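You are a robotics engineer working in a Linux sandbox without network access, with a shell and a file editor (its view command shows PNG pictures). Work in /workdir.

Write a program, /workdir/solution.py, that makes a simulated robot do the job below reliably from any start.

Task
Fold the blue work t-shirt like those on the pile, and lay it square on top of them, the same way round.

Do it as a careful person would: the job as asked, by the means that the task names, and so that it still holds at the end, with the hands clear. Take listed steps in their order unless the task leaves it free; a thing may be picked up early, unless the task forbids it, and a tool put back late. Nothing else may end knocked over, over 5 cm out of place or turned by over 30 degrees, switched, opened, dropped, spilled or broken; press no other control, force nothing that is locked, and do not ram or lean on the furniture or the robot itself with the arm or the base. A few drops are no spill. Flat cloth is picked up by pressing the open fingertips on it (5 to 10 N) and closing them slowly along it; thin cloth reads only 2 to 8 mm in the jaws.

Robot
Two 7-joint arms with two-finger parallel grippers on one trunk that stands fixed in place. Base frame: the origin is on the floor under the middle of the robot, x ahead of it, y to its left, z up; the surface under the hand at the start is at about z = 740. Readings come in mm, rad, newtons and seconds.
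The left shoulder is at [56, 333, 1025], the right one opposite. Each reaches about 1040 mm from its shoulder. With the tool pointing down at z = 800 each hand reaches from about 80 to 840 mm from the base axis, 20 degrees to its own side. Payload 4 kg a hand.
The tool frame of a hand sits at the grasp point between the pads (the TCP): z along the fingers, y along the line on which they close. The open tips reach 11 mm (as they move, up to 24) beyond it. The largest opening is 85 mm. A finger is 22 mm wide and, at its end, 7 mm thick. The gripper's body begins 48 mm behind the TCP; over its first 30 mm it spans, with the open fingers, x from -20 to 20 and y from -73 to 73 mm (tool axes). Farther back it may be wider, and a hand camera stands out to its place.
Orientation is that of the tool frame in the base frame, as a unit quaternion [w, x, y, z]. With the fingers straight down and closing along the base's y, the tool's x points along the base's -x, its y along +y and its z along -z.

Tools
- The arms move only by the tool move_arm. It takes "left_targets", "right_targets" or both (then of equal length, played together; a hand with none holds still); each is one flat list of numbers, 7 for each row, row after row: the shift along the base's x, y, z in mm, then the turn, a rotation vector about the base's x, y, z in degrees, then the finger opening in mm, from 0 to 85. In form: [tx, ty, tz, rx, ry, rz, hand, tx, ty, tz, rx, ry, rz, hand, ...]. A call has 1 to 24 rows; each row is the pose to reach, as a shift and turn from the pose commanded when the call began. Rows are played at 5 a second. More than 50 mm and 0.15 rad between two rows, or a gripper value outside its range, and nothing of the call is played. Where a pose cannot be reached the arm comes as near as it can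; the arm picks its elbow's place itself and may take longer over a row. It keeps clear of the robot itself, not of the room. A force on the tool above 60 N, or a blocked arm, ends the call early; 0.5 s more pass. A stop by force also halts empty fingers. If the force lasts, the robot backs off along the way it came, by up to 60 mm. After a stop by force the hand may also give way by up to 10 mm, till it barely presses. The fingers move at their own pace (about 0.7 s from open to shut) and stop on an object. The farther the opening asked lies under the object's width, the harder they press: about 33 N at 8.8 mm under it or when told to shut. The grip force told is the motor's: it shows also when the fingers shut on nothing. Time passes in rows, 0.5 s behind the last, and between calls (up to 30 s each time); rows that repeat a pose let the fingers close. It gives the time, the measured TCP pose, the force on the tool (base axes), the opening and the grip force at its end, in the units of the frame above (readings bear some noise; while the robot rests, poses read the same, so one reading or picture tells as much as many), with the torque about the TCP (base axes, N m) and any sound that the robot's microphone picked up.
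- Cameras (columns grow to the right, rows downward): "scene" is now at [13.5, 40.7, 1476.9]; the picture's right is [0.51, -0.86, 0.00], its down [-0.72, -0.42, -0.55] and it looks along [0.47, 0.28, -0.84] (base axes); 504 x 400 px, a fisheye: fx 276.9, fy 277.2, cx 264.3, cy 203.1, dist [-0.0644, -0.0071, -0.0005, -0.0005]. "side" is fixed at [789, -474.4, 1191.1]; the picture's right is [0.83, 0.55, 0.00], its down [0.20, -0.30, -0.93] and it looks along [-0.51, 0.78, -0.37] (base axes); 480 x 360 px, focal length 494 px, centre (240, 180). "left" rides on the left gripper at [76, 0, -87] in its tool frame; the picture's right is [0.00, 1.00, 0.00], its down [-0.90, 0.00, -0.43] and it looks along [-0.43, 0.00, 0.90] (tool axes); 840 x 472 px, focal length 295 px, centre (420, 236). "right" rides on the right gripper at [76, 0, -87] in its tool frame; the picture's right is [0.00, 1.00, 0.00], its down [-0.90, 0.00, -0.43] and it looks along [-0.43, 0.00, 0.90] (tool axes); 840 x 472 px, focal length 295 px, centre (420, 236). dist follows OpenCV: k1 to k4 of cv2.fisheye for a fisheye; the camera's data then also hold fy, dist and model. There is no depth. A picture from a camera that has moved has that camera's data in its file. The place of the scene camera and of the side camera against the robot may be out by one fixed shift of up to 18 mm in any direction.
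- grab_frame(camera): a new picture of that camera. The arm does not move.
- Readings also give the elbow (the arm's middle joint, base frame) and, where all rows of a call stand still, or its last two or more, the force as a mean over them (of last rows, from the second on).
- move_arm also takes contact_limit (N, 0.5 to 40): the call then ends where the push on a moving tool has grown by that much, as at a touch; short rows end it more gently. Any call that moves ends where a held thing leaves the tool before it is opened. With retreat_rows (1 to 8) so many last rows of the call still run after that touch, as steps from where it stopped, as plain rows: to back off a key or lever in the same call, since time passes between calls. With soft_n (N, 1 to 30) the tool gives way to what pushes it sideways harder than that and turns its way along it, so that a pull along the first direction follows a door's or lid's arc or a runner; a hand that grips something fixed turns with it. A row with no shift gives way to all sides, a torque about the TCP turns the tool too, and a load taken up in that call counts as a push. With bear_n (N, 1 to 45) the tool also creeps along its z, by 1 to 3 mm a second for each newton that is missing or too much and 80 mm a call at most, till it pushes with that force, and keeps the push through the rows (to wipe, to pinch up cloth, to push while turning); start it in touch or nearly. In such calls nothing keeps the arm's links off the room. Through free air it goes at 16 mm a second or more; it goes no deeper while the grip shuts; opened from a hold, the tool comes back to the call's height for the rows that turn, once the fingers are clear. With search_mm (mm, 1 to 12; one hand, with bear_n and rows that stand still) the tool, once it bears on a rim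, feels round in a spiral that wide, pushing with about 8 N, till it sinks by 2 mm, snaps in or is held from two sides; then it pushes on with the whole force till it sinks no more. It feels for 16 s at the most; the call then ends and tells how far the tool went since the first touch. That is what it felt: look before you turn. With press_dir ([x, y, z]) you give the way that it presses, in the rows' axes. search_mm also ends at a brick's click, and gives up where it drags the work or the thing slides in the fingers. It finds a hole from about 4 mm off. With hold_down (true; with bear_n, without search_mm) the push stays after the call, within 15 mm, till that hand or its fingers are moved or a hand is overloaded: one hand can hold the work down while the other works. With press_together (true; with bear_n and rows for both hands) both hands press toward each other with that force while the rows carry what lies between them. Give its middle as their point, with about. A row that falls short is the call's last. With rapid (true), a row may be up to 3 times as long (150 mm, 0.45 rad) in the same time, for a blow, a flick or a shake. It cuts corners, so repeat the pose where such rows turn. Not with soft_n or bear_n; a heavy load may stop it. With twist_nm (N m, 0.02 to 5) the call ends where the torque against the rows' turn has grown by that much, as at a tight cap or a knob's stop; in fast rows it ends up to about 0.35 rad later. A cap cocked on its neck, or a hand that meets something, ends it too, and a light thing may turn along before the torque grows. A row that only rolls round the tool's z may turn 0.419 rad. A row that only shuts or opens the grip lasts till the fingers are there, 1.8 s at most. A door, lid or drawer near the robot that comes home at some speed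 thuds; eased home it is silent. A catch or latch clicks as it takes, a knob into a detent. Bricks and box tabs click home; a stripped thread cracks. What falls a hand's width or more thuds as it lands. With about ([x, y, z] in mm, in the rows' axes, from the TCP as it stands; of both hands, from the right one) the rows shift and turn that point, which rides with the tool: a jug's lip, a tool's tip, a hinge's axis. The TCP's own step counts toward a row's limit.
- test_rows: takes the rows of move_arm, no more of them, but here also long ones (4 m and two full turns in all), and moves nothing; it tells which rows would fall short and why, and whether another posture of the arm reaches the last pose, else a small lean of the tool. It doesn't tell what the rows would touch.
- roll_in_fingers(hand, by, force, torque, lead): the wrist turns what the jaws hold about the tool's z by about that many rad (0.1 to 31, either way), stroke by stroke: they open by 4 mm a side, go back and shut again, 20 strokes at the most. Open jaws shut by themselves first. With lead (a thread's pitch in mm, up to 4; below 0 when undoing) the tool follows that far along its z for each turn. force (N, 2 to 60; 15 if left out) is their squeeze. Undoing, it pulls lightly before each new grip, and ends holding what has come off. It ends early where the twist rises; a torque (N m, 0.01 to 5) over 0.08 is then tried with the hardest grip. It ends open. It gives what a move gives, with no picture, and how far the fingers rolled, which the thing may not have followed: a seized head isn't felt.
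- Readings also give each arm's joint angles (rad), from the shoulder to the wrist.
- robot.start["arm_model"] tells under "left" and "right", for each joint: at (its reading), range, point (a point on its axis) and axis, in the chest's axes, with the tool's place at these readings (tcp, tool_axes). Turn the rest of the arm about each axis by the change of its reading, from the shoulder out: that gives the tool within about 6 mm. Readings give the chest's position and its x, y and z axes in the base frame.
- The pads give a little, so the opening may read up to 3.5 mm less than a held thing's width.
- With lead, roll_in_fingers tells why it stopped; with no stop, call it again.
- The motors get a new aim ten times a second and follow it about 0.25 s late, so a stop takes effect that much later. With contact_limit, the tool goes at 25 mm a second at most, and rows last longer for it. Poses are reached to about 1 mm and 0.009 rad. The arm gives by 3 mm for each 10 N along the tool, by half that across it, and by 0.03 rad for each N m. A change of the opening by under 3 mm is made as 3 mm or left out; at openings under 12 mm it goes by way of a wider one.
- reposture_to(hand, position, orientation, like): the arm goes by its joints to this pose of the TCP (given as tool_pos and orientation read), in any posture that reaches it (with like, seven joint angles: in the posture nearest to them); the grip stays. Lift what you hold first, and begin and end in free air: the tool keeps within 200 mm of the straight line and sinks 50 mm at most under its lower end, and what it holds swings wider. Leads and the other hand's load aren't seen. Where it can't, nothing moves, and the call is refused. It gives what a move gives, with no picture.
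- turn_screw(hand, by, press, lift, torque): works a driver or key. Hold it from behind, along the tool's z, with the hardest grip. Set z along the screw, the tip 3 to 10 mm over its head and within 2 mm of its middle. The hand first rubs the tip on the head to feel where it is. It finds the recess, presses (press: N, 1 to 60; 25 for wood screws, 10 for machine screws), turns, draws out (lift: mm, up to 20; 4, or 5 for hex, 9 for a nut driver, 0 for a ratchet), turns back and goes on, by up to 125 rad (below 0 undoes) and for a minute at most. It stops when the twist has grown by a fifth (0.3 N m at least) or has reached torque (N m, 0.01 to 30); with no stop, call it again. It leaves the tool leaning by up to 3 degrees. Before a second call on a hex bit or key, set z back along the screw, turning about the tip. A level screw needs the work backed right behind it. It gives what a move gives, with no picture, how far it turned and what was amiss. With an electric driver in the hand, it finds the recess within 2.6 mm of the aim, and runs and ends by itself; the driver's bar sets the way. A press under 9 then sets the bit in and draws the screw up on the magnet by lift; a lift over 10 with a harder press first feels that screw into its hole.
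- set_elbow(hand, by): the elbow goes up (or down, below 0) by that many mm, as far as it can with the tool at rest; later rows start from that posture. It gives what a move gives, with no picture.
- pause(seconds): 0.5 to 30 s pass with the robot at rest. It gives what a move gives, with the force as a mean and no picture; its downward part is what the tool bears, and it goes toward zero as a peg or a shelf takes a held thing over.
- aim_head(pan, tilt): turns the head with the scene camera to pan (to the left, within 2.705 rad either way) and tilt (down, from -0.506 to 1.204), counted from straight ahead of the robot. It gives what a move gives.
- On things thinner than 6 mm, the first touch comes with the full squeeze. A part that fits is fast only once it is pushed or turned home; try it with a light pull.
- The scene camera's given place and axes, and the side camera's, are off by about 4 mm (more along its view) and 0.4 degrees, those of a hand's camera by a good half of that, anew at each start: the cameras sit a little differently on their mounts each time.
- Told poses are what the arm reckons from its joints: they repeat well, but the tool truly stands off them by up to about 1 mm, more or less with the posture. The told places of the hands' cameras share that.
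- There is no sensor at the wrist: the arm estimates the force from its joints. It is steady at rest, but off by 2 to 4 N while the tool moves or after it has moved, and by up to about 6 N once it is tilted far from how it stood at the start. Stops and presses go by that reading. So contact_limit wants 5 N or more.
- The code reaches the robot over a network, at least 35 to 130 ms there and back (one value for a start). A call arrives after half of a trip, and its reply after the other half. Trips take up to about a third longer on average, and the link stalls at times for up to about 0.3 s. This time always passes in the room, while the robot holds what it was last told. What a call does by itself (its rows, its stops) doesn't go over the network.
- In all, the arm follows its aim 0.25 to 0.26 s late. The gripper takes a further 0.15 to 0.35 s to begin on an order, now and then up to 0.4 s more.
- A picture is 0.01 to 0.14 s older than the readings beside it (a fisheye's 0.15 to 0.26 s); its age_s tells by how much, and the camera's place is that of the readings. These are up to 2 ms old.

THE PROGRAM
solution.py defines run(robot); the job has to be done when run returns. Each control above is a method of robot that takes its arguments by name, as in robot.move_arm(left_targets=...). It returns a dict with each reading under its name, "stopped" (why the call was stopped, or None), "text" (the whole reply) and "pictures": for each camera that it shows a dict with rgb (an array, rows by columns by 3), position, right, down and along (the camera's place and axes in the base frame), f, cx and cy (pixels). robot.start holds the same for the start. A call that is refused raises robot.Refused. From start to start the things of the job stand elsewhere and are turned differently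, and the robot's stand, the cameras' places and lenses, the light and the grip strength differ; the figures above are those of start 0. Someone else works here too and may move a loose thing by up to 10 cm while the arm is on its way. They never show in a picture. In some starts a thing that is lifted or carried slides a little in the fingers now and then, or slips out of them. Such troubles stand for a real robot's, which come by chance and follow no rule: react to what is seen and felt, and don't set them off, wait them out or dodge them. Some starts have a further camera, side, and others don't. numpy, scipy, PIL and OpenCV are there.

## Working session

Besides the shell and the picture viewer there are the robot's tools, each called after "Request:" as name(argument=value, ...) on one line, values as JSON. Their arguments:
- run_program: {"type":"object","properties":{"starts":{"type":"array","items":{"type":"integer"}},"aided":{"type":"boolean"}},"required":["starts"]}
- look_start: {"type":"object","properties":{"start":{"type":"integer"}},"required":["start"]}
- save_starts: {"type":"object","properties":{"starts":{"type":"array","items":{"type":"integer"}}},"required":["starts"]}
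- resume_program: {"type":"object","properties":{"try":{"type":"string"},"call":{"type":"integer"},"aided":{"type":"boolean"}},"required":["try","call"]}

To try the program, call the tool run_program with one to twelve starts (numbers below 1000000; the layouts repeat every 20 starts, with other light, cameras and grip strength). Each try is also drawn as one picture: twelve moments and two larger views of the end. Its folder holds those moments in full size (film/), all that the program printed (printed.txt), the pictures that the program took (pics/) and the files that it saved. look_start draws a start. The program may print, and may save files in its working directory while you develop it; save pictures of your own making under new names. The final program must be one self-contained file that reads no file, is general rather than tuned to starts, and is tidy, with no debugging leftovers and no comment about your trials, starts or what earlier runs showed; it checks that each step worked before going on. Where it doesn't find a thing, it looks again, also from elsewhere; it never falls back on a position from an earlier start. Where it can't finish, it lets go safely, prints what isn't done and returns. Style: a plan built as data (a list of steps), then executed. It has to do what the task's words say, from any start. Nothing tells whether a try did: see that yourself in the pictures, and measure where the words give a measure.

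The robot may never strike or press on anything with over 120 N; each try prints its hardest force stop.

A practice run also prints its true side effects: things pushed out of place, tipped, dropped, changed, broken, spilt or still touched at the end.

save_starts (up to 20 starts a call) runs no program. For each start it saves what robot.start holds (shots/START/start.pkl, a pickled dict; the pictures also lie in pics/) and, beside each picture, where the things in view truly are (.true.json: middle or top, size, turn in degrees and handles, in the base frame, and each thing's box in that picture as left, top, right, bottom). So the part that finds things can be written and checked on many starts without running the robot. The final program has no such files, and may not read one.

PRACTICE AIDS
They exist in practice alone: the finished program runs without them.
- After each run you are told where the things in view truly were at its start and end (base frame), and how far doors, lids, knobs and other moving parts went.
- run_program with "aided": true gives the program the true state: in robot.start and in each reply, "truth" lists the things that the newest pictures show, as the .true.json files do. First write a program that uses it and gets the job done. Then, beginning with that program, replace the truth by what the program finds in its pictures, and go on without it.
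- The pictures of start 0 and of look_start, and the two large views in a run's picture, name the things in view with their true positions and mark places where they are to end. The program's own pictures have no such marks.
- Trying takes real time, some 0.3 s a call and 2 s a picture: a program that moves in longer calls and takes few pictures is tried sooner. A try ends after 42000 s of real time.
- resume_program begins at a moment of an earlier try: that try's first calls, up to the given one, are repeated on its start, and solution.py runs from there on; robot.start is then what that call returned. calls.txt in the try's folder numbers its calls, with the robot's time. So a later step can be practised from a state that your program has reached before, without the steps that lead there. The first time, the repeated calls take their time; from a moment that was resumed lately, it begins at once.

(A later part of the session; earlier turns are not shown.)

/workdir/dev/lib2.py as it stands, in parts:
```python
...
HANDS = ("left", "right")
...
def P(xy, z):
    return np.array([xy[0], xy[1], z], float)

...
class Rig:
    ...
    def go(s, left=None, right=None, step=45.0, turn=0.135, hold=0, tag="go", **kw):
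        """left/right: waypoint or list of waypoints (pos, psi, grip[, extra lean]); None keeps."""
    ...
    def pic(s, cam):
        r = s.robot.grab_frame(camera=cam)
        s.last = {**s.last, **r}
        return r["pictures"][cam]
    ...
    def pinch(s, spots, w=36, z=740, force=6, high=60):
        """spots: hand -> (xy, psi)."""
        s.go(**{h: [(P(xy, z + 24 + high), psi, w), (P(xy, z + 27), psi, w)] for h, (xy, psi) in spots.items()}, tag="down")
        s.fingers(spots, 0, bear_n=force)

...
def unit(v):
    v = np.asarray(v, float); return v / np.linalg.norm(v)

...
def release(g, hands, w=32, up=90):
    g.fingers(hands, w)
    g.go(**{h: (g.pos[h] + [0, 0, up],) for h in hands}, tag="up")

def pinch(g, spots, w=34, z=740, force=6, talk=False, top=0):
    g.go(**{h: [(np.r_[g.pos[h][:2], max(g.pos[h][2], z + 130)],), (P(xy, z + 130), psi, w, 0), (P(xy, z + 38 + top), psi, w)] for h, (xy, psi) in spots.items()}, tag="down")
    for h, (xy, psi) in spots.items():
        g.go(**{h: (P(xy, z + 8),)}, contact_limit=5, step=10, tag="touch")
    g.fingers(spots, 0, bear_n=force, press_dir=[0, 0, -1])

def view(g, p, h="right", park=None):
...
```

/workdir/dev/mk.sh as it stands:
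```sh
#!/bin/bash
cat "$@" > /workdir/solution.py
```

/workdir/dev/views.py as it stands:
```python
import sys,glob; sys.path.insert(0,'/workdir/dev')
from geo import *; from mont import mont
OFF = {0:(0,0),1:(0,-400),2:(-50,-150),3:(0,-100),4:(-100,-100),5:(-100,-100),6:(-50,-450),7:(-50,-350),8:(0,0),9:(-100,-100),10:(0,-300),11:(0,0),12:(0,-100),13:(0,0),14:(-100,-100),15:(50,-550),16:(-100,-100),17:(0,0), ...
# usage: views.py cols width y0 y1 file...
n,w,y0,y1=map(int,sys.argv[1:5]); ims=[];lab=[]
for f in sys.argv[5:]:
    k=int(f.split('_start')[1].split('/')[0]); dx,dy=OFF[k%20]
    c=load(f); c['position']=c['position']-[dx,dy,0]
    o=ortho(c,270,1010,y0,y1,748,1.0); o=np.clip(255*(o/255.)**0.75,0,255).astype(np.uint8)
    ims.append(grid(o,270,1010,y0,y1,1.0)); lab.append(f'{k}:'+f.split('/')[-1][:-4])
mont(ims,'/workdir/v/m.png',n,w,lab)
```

View /workdir/v/m.png

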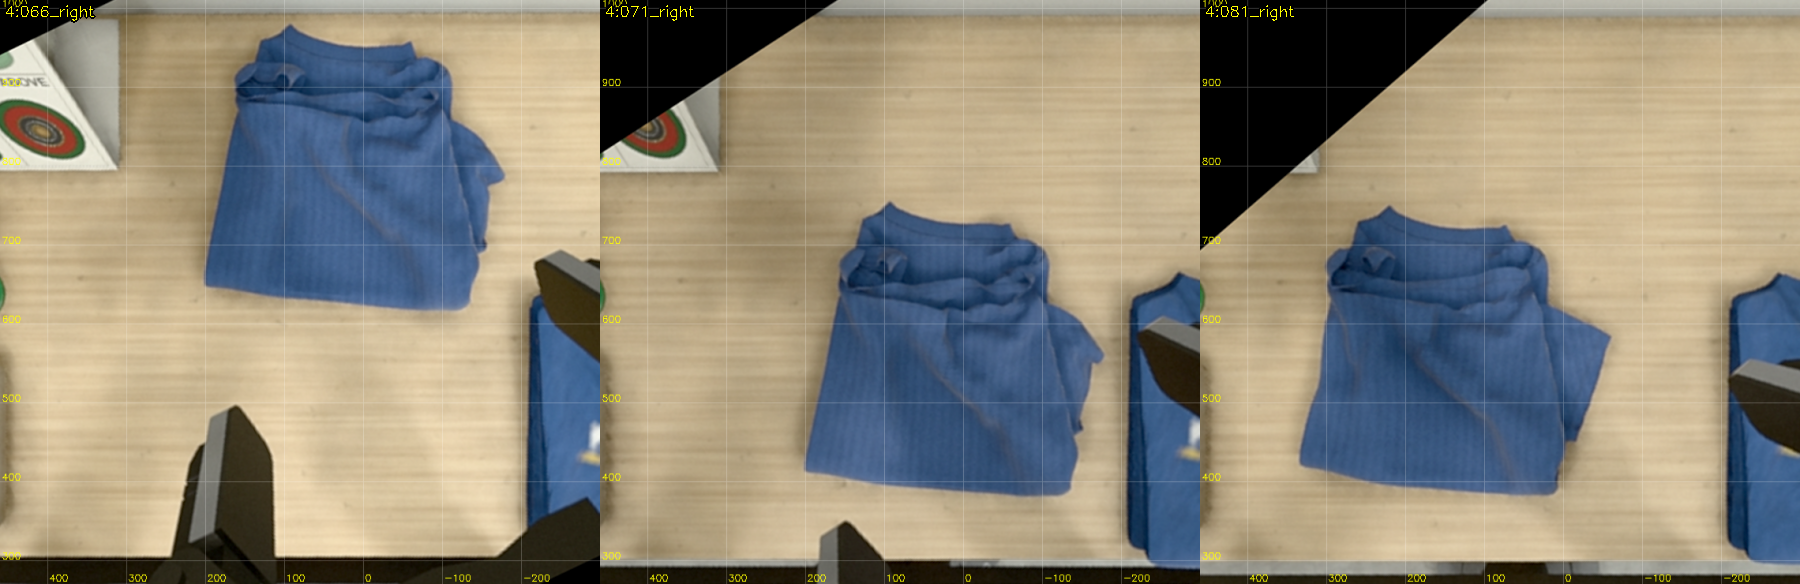

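```bash
cd /workdir/dev; cat >> lib2.py <<'E'

def press(g, h, p, psi, z=740, w=85):
    g.go(**{h: [(np.r_[g.pos[h][:2], max(g.pos[h][2], z + 130)],), (P(p, z + 130), psi, w, 0), (P(p, z + 42),)]}, tag="down")
    g.go(**{h: (P(p, z),)}, contact_limit=5, step=10, tag="touch")

def rise(g, *hands):
    g.go(**{h: (g.pos[h] + [0, 0, 100],) for h in hands}, tag="up")
E
cat > e8.py <<'E'

def run(robot):
    g = Rig(robot)
    dx, dy = -100, -100
    T = lambda x, y, z: np.array([x + dx, y + dy, z], float)
    V = lambda y=0: view(g, T(430, y, 1230), park=T(380, 480, 1100))
    press(g, "right", T(650, 20, 0), 0)
    g.go(right=(g.pos["right"] + [-220, 60, 0],), step=20, bear_n=4, tag="slide")
    rise(g, "right")
    t = V()
    c = np.array(t["centre"][:2])
    press(g, "right", c, 90)
    g.go(right=(None, -90), turn=0.14, bear_n=5, tag="twist")
    rise(g, "right")
    t = V()
    c = np.array(t["centre"][:2]); N = np.array(t["neck"][:2]); u = unit(c - N); l = np.array([-u[1], u[0]])
    e = N + u * 312
    a, b = e + l * 135, e - l * 135
    ang = np.degrees(np.arctan2(u[1], u[0]))
    pinch(g, {"left": (a, 90 + ang), "right": (b, -90 + ang)}, 44, 740, top=8)
    yc = -140
    path = [(660, yc, 1165), (690, yc, 1150), (680, yc, 1125), (600, yc, 1065), (380, yc, 870), (315, yc, 812)]
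    g.go(left=[(P(a - u * 20, 850),), (P(a - u * 100, 1000),), (P(a - u * 130, 1150),), (T(660, yc + 137, 1165), 90)], right=[(P(b - u * 20, 850),), (P(b - u * 100, 1000),), (P(b - u * 130, 1150),), (T(660, yc - 137, 1165), -90)], hold=3, tag="carry")
    g.pic("scene"); g.pic("side")
    g.go(left=[(T(x, y + 137, z),) for x, y, z in path[1:]], right=[(T(x, y - 137, z),) for x, y, z in path[1:]], step=35, tag="lay")
    release(g, HANDS, 40)
    t = V(-200)
    c = np.array(t["centre"][:2])
    press(g, "right", [c[0], T(0, -250, 0)[1]], 90, 779)
    g.go(right=(g.pos["right"] + [0, -205, 0],), step=20, bear_n=4, tag="slide")
    rise(g, "right")
    V(-300)
E
bash mk.sh lib2.py e8.py; python3 dry.py 4
```

```text
4 ok 76.99999999999999
```

Request:
resume_program(try="007_start4", call=45, aided=true)

```text
start 4: the program ran to its end; ended at 186 s after 30 calls; force stops 0; side effects: none; picture: runs/012_start4/film.png
truly, at the start (base frame, mm): blue work t-shirt middle [431.0, -20.0, 777.0], its own corners (two of the hem, then the upper outer ends) [[344.0, -82.0, 742.0], [418.0, 11.0, 742.0], [317.0, 70.0, 741.0], [397.0, -86.0, 741.0]], the middle of its top edge [513.0, 103.0, 742.0], 14% lying open; brush pot middle [536.0, 395.0, 765.0], turned -90.0 degrees; pot brush middle [634.0, 405.0, 802.0], turned -90.0 degrees; folded blue t-shirt middle [381.0, -452.0, 769.0], turned -89.0 degrees; folded blue t-shirt middle [398.0, -447.0, 749.0], turned -91.0 degrees; red towel middle [382.0, 497.0, 767.0], its own corners [[353.0, 518.0, 745.0], [309.0, 395.0, 745.0], [459.0, 453.0, 768.0], [477.0, 615.0, 741.0]], 25% lying open; brush block middle [634.0, 405.0, 753.0], turned -90.0 degrees; pot strainer middle [520.0, 491.0,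 760.0], turned -90.0 degrees
truly, at the end (base frame, mm): blue work t-shirt middle [370.0, -353.0, 780.0], its own corners (two of the hem, then the upper outer ends) [[441.0, -173.0, 742.0], [475.0, -487.0, 787.0], [458.0, -427.0, 800.0], [427.0, -114.0, 756.0]], the middle of its top edge [544.0, -432.0, 781.0], 35% lying open; red towel middle [382.0, 497.0, 767.0], its own corners [[353.0, 518.0, 745.0], [309.0, 395.0, 745.0], [459.0, 453.0, 768.0], [477.0, 615.0, 741.0]], 25% lying open; steel tray middle [347.0, 487.0, 752.0], turned -90.0 degrees; brush pot middle [536.0, 395.0, 765.0], turned -90.0 degrees; pot strainer middle [520.0, 491.0, 760.0], turned -90.0 degrees
```

```bash
cd /workdir; cat runs/012_start4/log.txt | grep -v "^\[\(up\|view\|down\)" | cut -c1-220 | sed 's/stopped in.*as much as[^|]*//' ; python3 dev/views.py 4 480 -540 320 $(ls runs/012_start4/pics/*_right.png | tail -4)
```

```text
[touch] real 31 t 122.9 | l [300, 301, 1097] F [0.9, 0.0, 0.3] w 32.0 g 0.1 | r [551, -80, 756] F [-1.0, 0.4, 1.9] w 85.2 g 0.2
[slide] real 88 t 125.8  | l [300, 301, 1097] F [1.1, 0.1, 0.4] w 32.0 g 0.2 | r [331, -20, 756] F [1.2, 1.0, 2.4] w 85.2 g 0.1
   truth {'centre': [463, -24, 755], 'top_z': 804, 'own_corners': [[538, -47, 746], [589, 42, 794], [551, 13, 753], [496, -199, 741]], 'lies_open': 0.3, 'neck': [649, -33, 742]}
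[touch] real 158 t 134.9 | l [281, 379, 1100] F [1.1, 1.3, 1.2] w 32.0 g 0.0 | r [463, -23, 756] F [-1.2, -0.2, 4.5] w 85.2 g 0.4
[twist] real 267 t 140.1  | l [280, 379, 1100] F [1.1, 1.1, 1.1] w 32.0 g 0.0 | r [464, -23, 755] F [-1.8, 0.9, 5.8] w 86.5 g 2.0
   truth {'centre': [460, -12, 756], 'top_z': 804, 'own_corners': [[391, -35, 747], [398, -142, 787], [424, -83, 751], [314, 72, 741]], 'lies_open': 0.26, 'neck': [335, -124, 763]}
[touch] real 338 t 153.3 | l [478, 185, 768] F [-1.2, 0.2, 3.7] w 45.6 g 0.1 | r [656, -17, 783] F [-1.1, 0.2, 0.1] w 43.2 g 0.1
[touch] real 361 t 154.8 | l [478, 185, 769] F [-1.1, 0.0, 2.3] w 45.6 g 0.1 | r [656, -16, 772] F [-1.5, 1.3, 2.0] w 43.6 g 0.3
[fingers] real 399 t 156.6  | l [478, 184, 768] F [-0.2, 0.7, 5.2] w 2.0 g 30.6 | r [656, -16, 774] F [-1.8, 1.7, 5.6] w 3.2 g 34.1
[carry] real 474 t 161.2  | l [559, -103, 1163] F [-0.5, -0.1, -0.8] w 2.0 g 29.8 | r [560, -378, 1160] F [-0.9, 0.4, -0.9] w 2.9 g 33.6
[lay] real 546 t 165.7  | l [215, -103, 810] F [1.2, -0.3, 1.1] w 2.0 g 31.2 | r [217, -378, 810] F [4.8, 0.1, 11.7] w 2.9 g 34.4
[fingers] real 606 t 168.6  | l [215, -103, 810] F [0.5, -0.3, 0.2] w 40.0 g 0.0 | r [217, -379, 813] F [-1.5, 0.2, 1.7] w 40.4 g 0.0
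   truth {'centre': [370, -254, 772], 'top_z': 821, 'own_corners': [[442, -111, 741], [465, -406, 803], [466, -340, 785], [459, -55, 759]], 'lies_open': 0.34, 'neck': [559, -302, 746]}
[touch] real 679 t 178.7 | l [280, 380, 1098] F [0.9, 0.1, 0.6] w 40.0 g 0.1 | r [370, -350, 802] F [-0.5, 1.0, 1.5] w 85.2 g 1.0
[slide] real 769 t 181.5  | l [280, 380, 1098] F [0.5, -0.1, 0.2] w 40.0 g 0.0 | r [370, -556, 797] F [-1.3, 1.9, 0.0] w 85.2 g 0.4
   truth {'centre': [370, -353, 780], 'top_z': 827, 'own_corners': [[441, -173, 742], [475, -487, 787], [458, -427, 800], [427, -114, 756]], 'lies_open': 0.35, 'neck': [544, -432, 781]}
```

View /workdir/v/m.png

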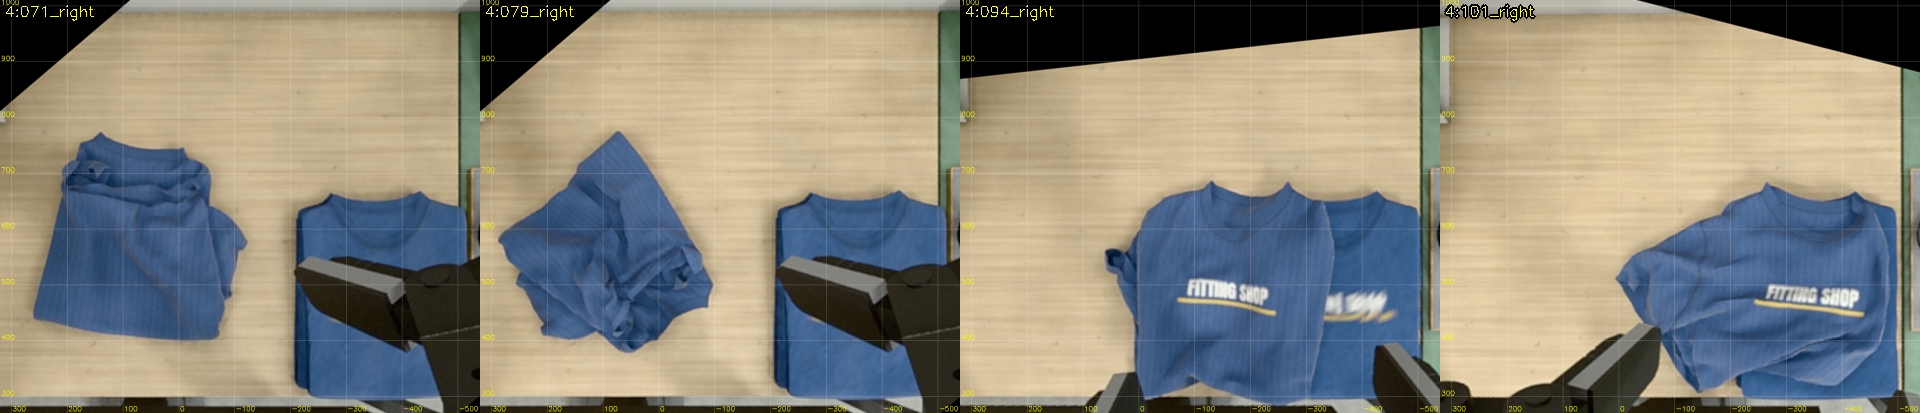

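```bash
cd /workdir; ls; ls dev runs; cat dev/lib2.py
```

```text
dev
pics
runs
shots
solution.py
start0
v
dev:
dry.py
e1.py
e2.py
e3.py
e4.py
e5.py
e6.py
e7.py
e8.py
geo.py
lib0.py
lib1.py
lib2.py
mk.sh
mont.py
o1.py
stages.py
views.py

runs:
002_start0
003_start0
003_start12
003_start17
003_start3
004_start0
004_start11
004_start12
004_start13
004_start17
004_start3
004_start4
004_start8
005_start0
005_start11
005_start12
005_start13
005_start17
005_start8
006_start0
006_start11
006_start12
006_start13
006_start17
006_start8
007_start0
007_start10
007_start11
007_start12
007_start13
007_start17
007_start2
007_start3
007_start4
007_start5
007_start8
007_start9
008_start12
009_start4
010_start4
011_start4
012_start4
import time, builtins
import numpy as np
import cv2
from scipy.spatial.transform import Rotation as Rot
_LOG = open("log.txt", "w")
def print(*a, **k):
    builtins.print(*a, file=_LOG, flush=True)

HANDS = ("left", "right")
SIDE = {"left": 1, "right": -1}
SHOULDER = {"left": np.array([60.0, 330, 1025]), "right": np.array([60.0, -330, 1025])}
UPPER, FORE, TOOL = 421.0, 314.0, 310.0
BASE = Rot.from_quat([1, 0, 0, 0])

def P(xy, z):
    return np.array([xy[0], xy[1], z], float)

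def quat(q):
    return Rot.from_quat([q[1], q[2], q[3], q[0]])

def bearing(h, p):
    d = np.asarray(p)[:2] - SHOULDER[h][:2]
    return np.degrees(np.arctan2(d[1], d[0]))

def lean(h, p, span=700.0):
    d = np.asarray(p) - SHOULDER[h]
    t = np.radians(np.arange(-40, 100, 0.25))
    r, z = np.hypot(d[0], d[1]) - TOOL * np.sin(t), d[2] + TOOL * np.cos(t)
    n = np.hypot(r, z)
    fore = np.arctan2(z, r) - np.arccos(np.clip((n * n + FORE ** 2 - UPPER ** 2) / (2 * n * FORE), -1, 1))
    bend = fore - (t - np.pi / 2)
    cost = 0.05 * np.abs(np.degrees(t)) + np.maximum(n - span, 0) + np.maximum(300 - n, 0) + 300 * np.maximum(np.abs(bend) - 1.8, 0)
    return np.degrees(t[np.argmin(cost)])

def attitude(h, p, psi, extra=0.0):
    b = np.radians(bearing(h, p))
    t = np.radians(lean(h, p) + extra)
    return Rot.from_rotvec(t * np.array([np.sin(b), -np.cos(b), 0])) * Rot.from_euler("z", psi, degrees=True) * BASE

class Rig:
    def __init__(s, robot):
        s.robot = robot
        s.last = robot.start
        s.pos, s.rot, s.grip, s.psi, s.extra = {}, {}, {}, {}, {}
        for h in HANDS:
            s.sync(h)
            w = s.last[h + "_grip_width"]
            s.grip[h] = 0.0 if w < 20 and s.last[h + "_finger_force"] > 5 else min(85.0, w)
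            z = s.rot[h].apply([0, 0, 1])
            ax = np.cross(z, [0, 0, -1])
            un = Rot.from_rotvec(ax / (np.linalg.norm(ax) + 1e-9) * np.arccos(np.clip(-z[2], -1, 1)))
            x = (un * s.rot[h]).apply([1, 0, 0])
            s.psi[h] = np.degrees(np.arctan2(x[1], x[0]))
            s.extra[h] = 0.0
        s.t0 = time.time()
    def sync(s, h):
        s.pos[h] = np.array(s.last[h + "_tool_pos"], float)
        s.rot[h] = quat(s.last[h + "_orientation"])
    def log(s, tag):
        r = s.last
        print(f"[{tag}] real {time.time()-s.t0:.0f} t {r['t']:.1f} {(r['stopped'] or '')[:75]}", *(f"| {h[0]} {np.round(r[h+'_tool_pos']).astype(int).tolist()} F {r[h+'_wrist_force']} w {r[h+'_grip_width']} g {r[h+'_finger_force']}" for h in HANDS))
    def truth(s):
        for t in s.last.get("truth", []) or []:
            if "work" in t["name"]:
                print("   truth", {k: np.round(v).astype(int).tolist() if k != "lies_open" else v for k, v in t.items() if k not in ("name", "box", "corners")})
                return t
    def go(s, left=None, right=None, step=45.0, turn=0.135, hold=0, tag="go", **kw):
        """left/right: waypoint or list of waypoints (pos, psi, grip[, extra lean]); None keeps."""
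        ways = {h: (w if isinstance(w, list) else [w]) for h, w in (("left", left), ("right", right)) if w is not None}
        n = max(len(w) for w in ways.values())
        cur = {h: np.r_[s.pos[h], s.psi[h], s.grip[h], s.extra[h]] for h in ways}
        rot = {h: s.rot[h] for h in ways}
        track = {h: [] for h in ways}
        for i in range(n):
            nxt = {}
            for h, w in ways.items():
                v = cur[h].copy()
                for k, x in zip((slice(0, 3), 3, 4, 5), w[min(i, len(w) - 1)]):
                    if x is not None:
                        v[k] = x
                nxt[h] = v
            off = {h: (rot[h] * attitude(h, cur[h][:3], cur[h][3], cur[h][5]).inv()).as_rotvec() for h in ways}
            us = np.linspace(0, 1, 61)
            def at(h, u):
                v = cur[h] + u * (nxt[h] - cur[h])
                return v, Rot.from_rotvec((1 - u) * off[h]) * attitude(h, v[:3], v[3], v[5])
            cost = np.zeros(60)
            for h in ways:
                rs = Rot.concatenate([at(h, u)[1] for u in us])
                cost = np.maximum(cost, np.maximum((rs[1:] * rs[:-1].inv()).magnitude() / turn, np.linalg.norm(nxt[h][:3] - cur[h][:3]) / 60 / step))
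            acc = np.r_[0, np.cumsum(cost + 1e-6)]
            k = max(1, int(np.ceil(acc[-1] - 1e-3)))
            for u in np.interp(np.arange(1, k + 1) / k * acc[-1], acc, us):
                for h in ways:
                    track[h].append(at(h, u))
            cur = nxt
            rot = {h: track[h][-1][1] for h in ways}
        for h in ways:
            track[h] += [track[h][-1]] * hold
        total = len(next(iter(track.values())))
        for i in range(0, total, 24):
            args = {}
            for h in ways:
                flat = []
                for v, r in track[h][i:i + 24]:
                    flat += list(v[:3] - s.pos[h]) + list(np.degrees((r * s.rot[h].inv()).as_rotvec())) + [min(85.0, max(0.0, v[4]))]
                args[h + "_targets"] = [round(float(v), 3) for v in flat]
            s.last = s.robot.move_arm(**args, **kw)
            short = False
            for h in ways:
                v, r = track[h][min(i + 23, total - 1)]
                s.pos[h], s.psi[h], s.grip[h], s.extra[h], s.rot[h] = v[:3], v[3], v[4], v[5], r
                err = np.linalg.norm(np.array(s.last[h + "_tool_pos"]) - s.pos[h])
                if s.last["stopped"] or "bear_n" in kw or err > 10:
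                    if err > 10 and not s.last["stopped"] and "bear_n" not in kw:
                        print("   SHORT", h, round(err, 1), s.last[h + "_joint angles"], [l for l in s.last["text"].split("\n") if "reach" in l or "row" in l]); short = True
                    s.sync(h)
            s.log(tag)
            if short:
                raise RuntimeError("short")
            if s.last["stopped"]:
                break
        return s.last
    def fingers(s, hands, w, **kw):
        s.last = s.robot.move_arm(**{h + "_targets": [0, 0, 0, 0, 0, 0, w] for h in hands}, **kw)
        for h in hands:
            s.grip[h] = w
            if kw: s.sync(h)
        s.log("fingers")
    def post(s, h, p, psi):
        x, y, z, w = attitude(h, p, psi).as_quat()
        s.last = s.robot.reposture_to(hand=h, position=[float(v) for v in p], orientation=[w, x, y, z], like=[0, 0.4, 0, 1.4, 0, 1.3, 0])
        s.sync(h); s.psi[h] = psi; s.log("post")
    def pic(s, cam):
        r = s.robot.grab_frame(camera=cam)
        s.last = {**s.last, **r}
        return r["pictures"][cam]
    def head(s, pan, tilt):
        s.last = s.robot.aim_head(pan=pan, tilt=tilt)
    def pinch(s, spots, w=36, z=740, force=6, high=60):
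        """spots: hand -> (xy, psi)."""
        s.go(**{h: [(P(xy, z + 24 + high), psi, w), (P(xy, z + 27), psi, w)] for h, (xy, psi) in spots.items()}, tag="down")
        s.fingers(spots, 0, bear_n=force)

LAYOUT = {(571,43):0,(607,-282):1,(539,-83):2,(559,-32):3,(431,-20):4,(483,57):5,(579,-406):6,(539,-268):7,(603,128):8,(423,28):9,(555,-187):10,(570,46):11,(497,15):12,(595,124):13,(448,8):14,(611,-512):15,(532,34):16,(537,92):17,(492,-369):18,(469,-403):19}
OFF = {0:(0,0),1:(0,-400),2:(-50,-150),3:(0,-100),4:(-100,-100),5:(-100,-100),6:(-50,-450),7:(-50,-350),8:(0,0),9:(-100,-100),10:(0,-300),11:(0,0),12:(0,-100),13:(0,0),14:(-100,-100),15:(50,-550),16:(-100,-100),17:(0,0),18:(-100,-400),19:(-100,-450)}

def work(r):
    return [t for t in r["truth"] if "work" in t["name"]][0]

def layout(robot):
    c = work(robot.start)["centre"]
    return LAYOUT[min(LAYOUT, key=lambda k: abs(k[0] - c[0]) + abs(k[1] - c[1]))]

def heap_frame(robot):
    t = work(robot.start)
    A = np.array([[466, 22], [571, 77], [502, 172], [513, -3], [696, 124]], float)
    B = np.array(t["own_corners"] + [t["neck"]])[:, :2]
    a = (A - A.mean(0)) @ [1, 1j]; b = (B - B.mean(0)) @ [1, 1j]
    ang = np.angle((b * a.conj()).sum())
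    def f(x, y):
        z = (complex(x, y) - A.mean(0) @ [1, 1j]) * np.exp(1j * ang) + B.mean(0) @ [1, 1j]
        return np.array([z.real, z.imag])
    return f, np.degrees(ang)


def unit(v):
    v = np.asarray(v, float); return v / np.linalg.norm(v)

def corners(t):
    return [np.array(c[:2], float) for c in t["own_corners"]] + [np.array(t["neck"][:2], float)]

def over(p, q, h, z=778, z0=768):
    p, q = np.asarray(p)[:2], np.asarray(q)[:2]
    return [(P(p + (q - p) * s, z0 + (z - z0) * s + h * k),) for s, k in ((0.12, 0.45), (0.35, 0.9), (0.55, 1.0), (0.8, 0.65), (1.0, 0.0))]

def release(g, hands, w=32, up=90):
    g.fingers(hands, w)
    g.go(**{h: (g.pos[h] + [0, 0, up],) for h in hands}, tag="up")

def pinch(g, spots, w=34, z=740, force=6, talk=False, top=0):
    g.go(**{h: [(np.r_[g.pos[h][:2], max(g.pos[h][2], z + 130)],), (P(xy, z + 130), psi, w, 0), (P(xy, z + 38 + top), psi, w)] for h, (xy, psi) in spots.items()}, tag="down")
    for h, (xy, psi) in spots.items():
        g.go(**{h: (P(xy, z + 8),)}, contact_limit=5, step=10, tag="touch")
    g.fingers(spots, 0, bear_n=force, press_dir=[0, 0, -1])

def view(g, p, h="right", park=None):
    b = bearing(h, p)
    kw = {h: [(np.r_[g.pos[h][:2], max(g.pos[h][2], 900)],), (p, b, 85, max(0, 25 - lean(h, p)))]}
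    if park is not None:
        o = "left" if h == "right" else "right"
        kw[o] = [(np.r_[g.pos[o][:2], max(g.pos[o][2], 900)],), (park, 0, None, 0)]
    g.go(**kw, tag="view")
    g.pic(h)
    return g.truth()

def press(g, h, p, psi, z=740, w=85):
    g.go(**{h: [(np.r_[g.pos[h][:2], max(g.pos[h][2], z + 130)],), (P(p, z + 130), psi, w, 0), (P(p, z + 42),)]}, tag="down")
    g.go(**{h: (P(p, z),)}, contact_limit=5, step=10, tag="touch")

def rise(g, *hands):
    g.go(**{h: (g.pos[h] + [0, 0, 100],) for h in hands}, tag="up")
```

```bash
cd /workdir; cat dev/e5.py; cat dev/e8.py; cat dev/mk.sh dev/dry.py dev/geo.py
```

```text
def unit(v):
    v = np.asarray(v, float); return v / np.linalg.norm(v)

def s1(g, robot, T, ends):
    f, ang = heap_frame(robot)
    a, b = f(515, 165), f(458, -38)
    g.head(0, 0.9)
    g.post("left", g.pos["left"], 0); g.post("right", g.pos["right"], 0)
    g.go(left=(P(a, 920), 0, 40), right=(P(b, 920), 0, 40))
    g.pinch({"left": (a, 0), "right": (b, 0)}, 40)
    la, lb = ends
    g.go(left=[(P(a, 950),), (T(400, 390, 1200),), (T(370, 470, 1310),), (T(370, 470, 1230),), (T(600, 400, 1030),), (T(*la, 900),), (T(*la, 790),)],
         right=[(P(b, 950),), (T(400, -30, 1200),), (T(370, -100, 1270),), (T(370, -100, 1190),), (T(600, -130, 1000),), (T(*lb, 920),), (T(*lb, 850),)], tag="lay1")
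    g.fingers(HANDS, 40)
    g.go(left=[(T(*la, 920),), (T(430, 330, 1000),)], right=[(T(*lb, 950),), (T(430, -160, 1000),)])
    g.pic("scene")
    return g.truth()

def look(g, T):
    g.go(left=(T(400, 400, 1100), 0, None, 0), right=(T(430, -330, 1100), 0, None, 0), tag="away")
    g.pic("scene")
    return g.truth()

def corners(t):
    return [np.array(c[:2], float) for c in t["own_corners"]] + [np.array(t["neck"][:2], float)]

def over(p, q, h, z=778):
    p, q = np.asarray(p)[:2], np.asarray(q)[:2]
    return [(P(p + (q - p) * s, 768 + (z - 768) * s + h * k),) for s, k in ((0.12, 0.45), (0.35, 0.9), (0.55, 1.0), (0.8, 0.65), (1.0, 0.0))]

def release(g, hands, w=32, up=90):
    g.fingers(hands, w)
    g.go(**{h: (g.pos[h] + [0, 0, up],) for h in hands}, tag="up")

def pinch(g, spots, w=34, z=740, force=6):
    g.go(**{h: [(np.r_[g.pos[h][:2], max(g.pos[h][2], 900)],), (P(xy, 900), psi, w), (P(xy, z + 28), psi, w)] for h, (xy, psi) in spots.items()}, tag="down")
    g.fingers(spots, 0, bear_n=force, press_dir=[0, 0, -1])

def transport(g, T, p, psi0, toward, psi1, w, z):
    pinch(g, {"right": (p, psi0)}, w, z)
    g.go(right=[(P(p + toward * 30, 850),), (P(p + toward * 150, 1050),), (P(p + toward * 180, 1210),), (T(620, -352, 1220), psi1)], hold=3, tag="carry")
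    g.pic("scene"); g.pic("side")
    g.go(right=[(T(700, -352, 1200),), (T(690, -352, 1170),), (T(600, -352, 1105),), (T(380, -352, 880),), (T(312, -352, 815),)], step=35, tag="lay")
    release(g, ["right"], 45, 120)
    g.go(right=(T(430, -352, 1150), 0, 85, 25), left=(T(400, 400, 1100), 0))
    g.pic("right"); g.pic("scene"); g.truth()

def alpha(g, robot, T, v):
    t = s1(g, robot, T, ((680, 330), (690, -130)))
    b, a, _, _, _ = corners(t)
    e = unit(a - b); n = np.array([e[1], -e[0]])
    a, b = a - 14 * e + 12 * n, b + 14 * e + 12 * n
    ps = v["psi"]
    pinch(g, {"left": (a, -ps), "right": (b, ps)})
    w = 208
    if v["lay"] == "slow":
        mid = [(520, 80, 1000), (750, 20, 1330), (930, -10, 1430), (935, -10, 1430), (930, -10, 1395), (850, 0, 1320), (420, 45, 880), (330, 50, 785)]
    else:
        mid = [(480, 80, 1000), (520, 30, 1300), (540, 20, 1435), (870, -5, 1435), (430, 45, 900), (335, 50, 785)]
    g.go(left=[(T(x, y + w, z),) for x, y, z in mid[:3]], right=[(T(x, y - w, z),) for x, y, z in mid[:3]], tag="lift")
    g.pic("scene")
    g.go(left=[(T(x, y + w, z),) for x, y, z in mid[3:]], right=[(T(x, y - w, z),) for x, y, z in mid[3:]], tag="lay2", step=49)
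    g.pic("scene"); g.truth()
    d = v["hem"]
    g.go(left=[(T(330, 50 + w, 790), 0)], right=[(T(330, 50 - w, 790), 0)])
    g.go(left=over(T(330, 50 + w, 0), T(330, 50 + d, 0), 60), right=over(T(330, 50 - w, 0), T(330, 50 - d, 0), 60), step=30, tag="corners")
    release(g, HANDS)
    t = look(g, T)
    b, a, A, B, N = corners(t)
    hem = (a + b) / 2; u = unit(hem - N); l = np.array([u[1], -u[0]]) * np.sign(u[0]) * -1
    l = np.array([-u[1], u[0]]); l *= np.sign(l[1])
    for s, tip in ((-1, B), (1, A)):
        reach = (tip - N) @ l * s
        pv = max(205, reach - 35) if v["tip"] else 205
        p = N + u * (120 if v["tip"] else 140) + l * s * pv
        q = p - l * s * 2 * (pv - 133)
        h = "left" if s > 0 and not v["solo"] else "right"
        pinch(g, {h: (p, bearing(h, p))})
        g.go(**{h: over(p, q, 0.8 * (pv - 133))}, step=30, tag="sleeve")
        release(g, [h])
        t = look(g, T)
    b, a, A, B, N = corners(t)
    hem = (a + b) / 2; u = unit(hem - N); L = (hem - N) @ u + 20
    go = 2 * (L - 18 - 352)
    if v["one"]:
        spots = {"right": (hem - 18 * u, 90)}
    else:
        spots = {"left": (hem - 18 * u + l * 95, 90), "right": (hem - 18 * u - l * 95, -90)}
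    pinch(g, spots, z=745)
    g.go(**{h: over(p, p - u * go, 170, 790) for h, (p, _) in spots.items()}, step=40, tag="hemfold")
    release(g, list(spots))
    look(g, T)
    transport(g, T, N + u * (340 - v["inset"]), 90, -u, -90, v["open"], 755)

def gamma(g, robot, T, v):
    t = s1(g, robot, T, ((690, 200), (540, -130)))
    b, a, A, B, N = corners(t)
    e = unit(a - b); n = np.array([e[1], -e[0]])
    a = a - 12 * e + 14 * n
    p = A + 18 * unit(np.array(t["centre"][:2]) - A)
    pinch(g, {"left": (a, -20), "right": (p, bearing("right", p))})
    dz = v["dz"]; yl = 405; yr = yl - np.sqrt(485 ** 2 - dz ** 2)
    x = v["x"]
    g.go(left=[(P(a, 950),), (T(450, yl, 1150), -60), (T(x, yl, 1440 - dz), -90)], right=[(P(p + [0, -60], 980),), (T(500, yr + 40, 1250), 60), (T(x, yr, 1440), 90)], hold=2, tag="lift")
    g.head(0, 0.5); g.pic("scene"); g.pic("side"); g.truth(); g.head(0, 0.9)
    top = 1400
    g.go(left=[(T(x, yl, top - dz),), (T(x + 90, yl, top - 70 - dz),), (T(730, yl, 850),)], right=[(T(x, yr, top),), (T(x + 90, yr, top - 70),), (T(740, yr, 850 + max(dz, 90)),)], tag="lay2")
    g.pic("scene"); t = g.truth()
    b, _, _, B, N = corners(t)
    fl = b[0] + 217 + 135; fr = N[0] + 135
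    g.go(left=([fl - 68, g.pos["left"][1], 778],), right=([fr - 175, g.pos["right"][1], 780],), step=30, tag="farfold")
    release(g, HANDS)
    t = look(g, T)
    b, a, A, B, N = corners(t)
    p = B + [22, 14]; p[0] = max(p[0], T(318, 0, 0)[0])
    b0 = b + [12, -14]
    pinch(g, {"left": (b0, -90), "right": (p, 90)})
    nl = b[0] + 217 - 133; nr = N[0] - 133
    g.go(left=over(b0, [2 * nl - b0[0], b0[1]], 60), right=over(p, [2 * nr - p[0], p[1]], 130, 786), step=30, tag="nearfold")
    release(g, HANDS)
    t = look(g, T)
    b, a, A, B, N = corners(t)
    hem = (a + b) / 2; u = unit(hem - N); L = (hem - N) @ u + 20; l = np.array([u[1], -u[0]])
    go = 2 * (L - 18 - 352)
    if v["one"]:
        spots = {"right": (hem - 18 * u, bearing("right", hem))}
    else:
        spots = {"left": (hem - 18 * u - l * 100, 160), "right": (hem - 18 * u + l * 100, bearing("right", hem + l * 100))}
    pinch(g, spots, z=745)
    g.go(**{h: over(p, p - u * go, 170, 790) for h, (p, _) in spots.items()}, step=40, tag="hemfold")
    release(g, list(spots))
    look(g, T)
    transport(g, T, N + u * (340 - v["inset"]), 0, -u, -90, v["open"], 755)

VARIANTS = {
    0: (alpha, dict(psi=60, lay="slow", hem=70, tip=0, solo=0, one=0, inset=10, open=60)),
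    8: (alpha, dict(psi=45, lay="swing", hem=70, tip=1, solo=0, one=0, inset=30, open=50)),
    11: (alpha, dict(psi=90, lay="swing", hem=60, tip=0, solo=0, one=1, inset=10, open=60)),
    4: (alpha, dict(psi=45, lay="slow", hem=60, tip=1, solo=1, one=0, inset=20, open=80)),
    5: (alpha, dict(psi=20, lay="swing", hem=70, tip=0, solo=1, one=0, inset=10, open=45)),
    12: (alpha, dict(psi=60, lay="slow", hem=70, tip=1, solo=1, one=1, inset=30, open=50)),
    13: (gamma, dict(dz=90, x=250, one=1, inset=10, open=60)),
    17: (gamma, dict(dz=40, x=250, one=1, inset=30, open=50)),
    3: (gamma, dict(dz=90, x=250, one=0, inset=10, open=60)),
    2: (gamma, dict(dz=40, x=260, one=0, inset=20, open=80)),
    9: (gamma, dict(dz=90, x=300, one=0, inset=10, open=45)),
    10: (gamma, dict(dz=10, x=250, one=0, inset=30, open=50)),
}

def run(robot):
    g = Rig(robot)
    k = layout(robot)
    dx, dy = OFF[k]
    T = lambda x, y, z: np.array([x + dx, y + dy, z], float)
    f, v = VARIANTS[k]
    f(g, robot, T, v)

def run(robot):
    g = Rig(robot)
    dx, dy = -100, -100
    T = lambda x, y, z: np.array([x + dx, y + dy, z], float)
    V = lambda y=0: view(g, T(430, y, 1230), park=T(380, 480, 1100))
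    press(g, "right", T(650, 20, 0), 0)
    g.go(right=(g.pos["right"] + [-220, 60, 0],), step=20, bear_n=4, tag="slide")
    rise(g, "right")
    t = V()
    c = np.array(t["centre"][:2])
    press(g, "right", c, 90)
    g.go(right=(None, -90), turn=0.14, bear_n=5, tag="twist")
    rise(g, "right")
    t = V()
    c = np.array(t["centre"][:2]); N = np.array(t["neck"][:2]); u = unit(c - N); l = np.array([-u[1], u[0]])
    e = N + u * 312
    a, b = e + l * 135, e - l * 135
    ang = np.degrees(np.arctan2(u[1], u[0]))
    pinch(g, {"left": (a, 90 + ang), "right": (b, -90 + ang)}, 44, 740, top=8)
    yc = -140
    path = [(660, yc, 1165), (690, yc, 1150), (680, yc, 1125), (600, yc, 1065), (380, yc, 870), (315, yc, 812)]
    g.go(left=[(P(a - u * 20, 850),), (P(a - u * 100, 1000),), (P(a - u * 130, 1150),), (T(660, yc + 137, 1165), 90)], right=[(P(b - u * 20, 850),), (P(b - u * 100, 1000),), (P(b - u * 130, 1150),), (T(660, yc - 137, 1165), -90)], hold=3, tag="carry")
    g.pic("scene"); g.pic("side")
    g.go(left=[(T(x, y + 137, z),) for x, y, z in path[1:]], right=[(T(x, y - 137, z),) for x, y, z in path[1:]], step=35, tag="lay")
    release(g, HANDS, 40)
    t = V(-200)
    c = np.array(t["centre"][:2])
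    press(g, "right", [c[0], T(0, -250, 0)[1]], 90, 779)
    g.go(right=(g.pos["right"] + [0, -205, 0],), step=20, bear_n=4, tag="slide")
    rise(g, "right")
    V(-300)
#!/bin/bash
cat "$@" > /workdir/solution.py
import sys,pickle,runpy,numpy as np,json,glob,os
from scipy.spatial.transform import Rotation as Rot
class Fake:
    class Refused(Exception): pass
    def __init__(s,k):
        s.start=pickle.load(open(f'/workdir/shots/{k}/start.pkl','rb'))
        s.start['truth']=json.load(open(f'/workdir/shots/{k}/pics/000_scene.true.json'))['things']
        s.st=dict(s.start)
    def move_arm(s,**kw):
        for h in('left','right'):
            if h+'_targets' in kw:
                r=np.array(kw[h+'_targets']).reshape(-1,7);assert len(r)<=24
                a=np.vstack([np.zeros(7),r]);m=3 if kw.get('rapid') else 1
                assert np.linalg.norm(np.diff(a[:,:3],axis=0),axis=1).max()<=50*m,'step'
                R=Rot.from_rotvec(a[:,3:6],degrees=True);assert (R[1:]*R[:-1].inv()).magnitude().max()<=0.15*m,'turn'
                s.st[h+'_tool_pos']=list(np.array(s.st[h+'_tool_pos'])+r[-1,:3]);n=len(r)
                q=s.st[h+'_orientation'];q=(R[-1]*Rot.from_quat(list(q[1:])+[q[0]])).as_quat();s.st[h+'_orientation']=[q[3],*q[:3]]
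        s.st['t']+=n*0.2+0.6
        return dict(s.st)
    def reposture_to(s,hand,position,orientation,like=None):
        s.st[hand+'_tool_pos']=position;s.st[hand+'_orientation']=orientation;return dict(s.st)
    def __getattr__(s,n): return lambda **k: dict(s.st)
os.makedirs('/tmp/dry',exist_ok=True);os.chdir('/tmp/dry')
for k in sys.argv[1:]:
    f=Fake(int(k));runpy.run_path('/workdir/solution.py')['run'](f);print(k,'ok',f.st['t'])
import json,cv2,numpy as np,pickle
def load(png):
    c=json.load(open(png[:-4]+'.json'))
    for k in ('position','right','down','along'): c[k]=np.array(c[k],float)
    c['rgb']=cv2.imread(png)[:,:,::-1].copy()
    return c
def project(c,P):
    d=np.asarray(P,float)-c['position']
    x,y,z=d@c['right'],d@c['down'],d@c['along']
    if c.get('model')=='fisheye':
        r=np.hypot(x,y)+1e-9;th=np.arctan2(r,z);k=c['dist']
        td=th*(1+k[0]*th**2+k[1]*th**4+k[2]*th**6+k[3]*th**8)
        return np.stack([c['cx']+c['f']*td*x/r,c['cy']+c['fy']*td*y/r],-1)
    z=np.maximum(z,1e-3)
    return np.stack([c['cx']+c['f']*x/z,c['cy']+c['f']*y/z],-1)
def ortho(c,x0,x1,y0,y1,z=742,res=1.0):
    xs=np.arange(x1,x0,-res);ys=np.arange(y1,y0,-res)
    X,Y=np.meshgrid(xs,ys,indexing='ij')
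    uv=project(c,np.stack([X,Y,X*0+z],-1)).astype(np.float32)
    return cv2.remap(c['rgb'],uv[...,0],uv[...,1],cv2.INTER_CUBIC)
def grid(im,x0,x1,y0,y1,res=1.0,step=100):
    im=np.ascontiguousarray(im[:,:,::-1]);o=im.copy()
    for x in range(int(np.ceil(x0/step))*step,int(x1),step):
        r=int((x1-x)/res);cv2.line(o,(0,r),(im.shape[1],r),(255,255,255),1)
    for y in range(int(np.ceil(y0/step))*step,int(y1),step):
        q=int((y1-y)/res);cv2.line(o,(q,0),(q,im.shape[0]),(255,255,255),1)
    im=cv2.addWeighted(im,0.75,o,0.25,0)
    for x in range(int(np.ceil(x0/step))*step,int(x1),step):
        cv2.putText(im,str(x),(2,int((x1-x)/res)-2),0,0.4,(0,255,255),1)
    for y in range(int(np.ceil(y0/step))*step,int(y1),step):
        cv2.putText(im,str(y),(int((y1-y)/res)+2,im.shape[0]-4),0,0.4,(0,255,255),1)
    return im
```

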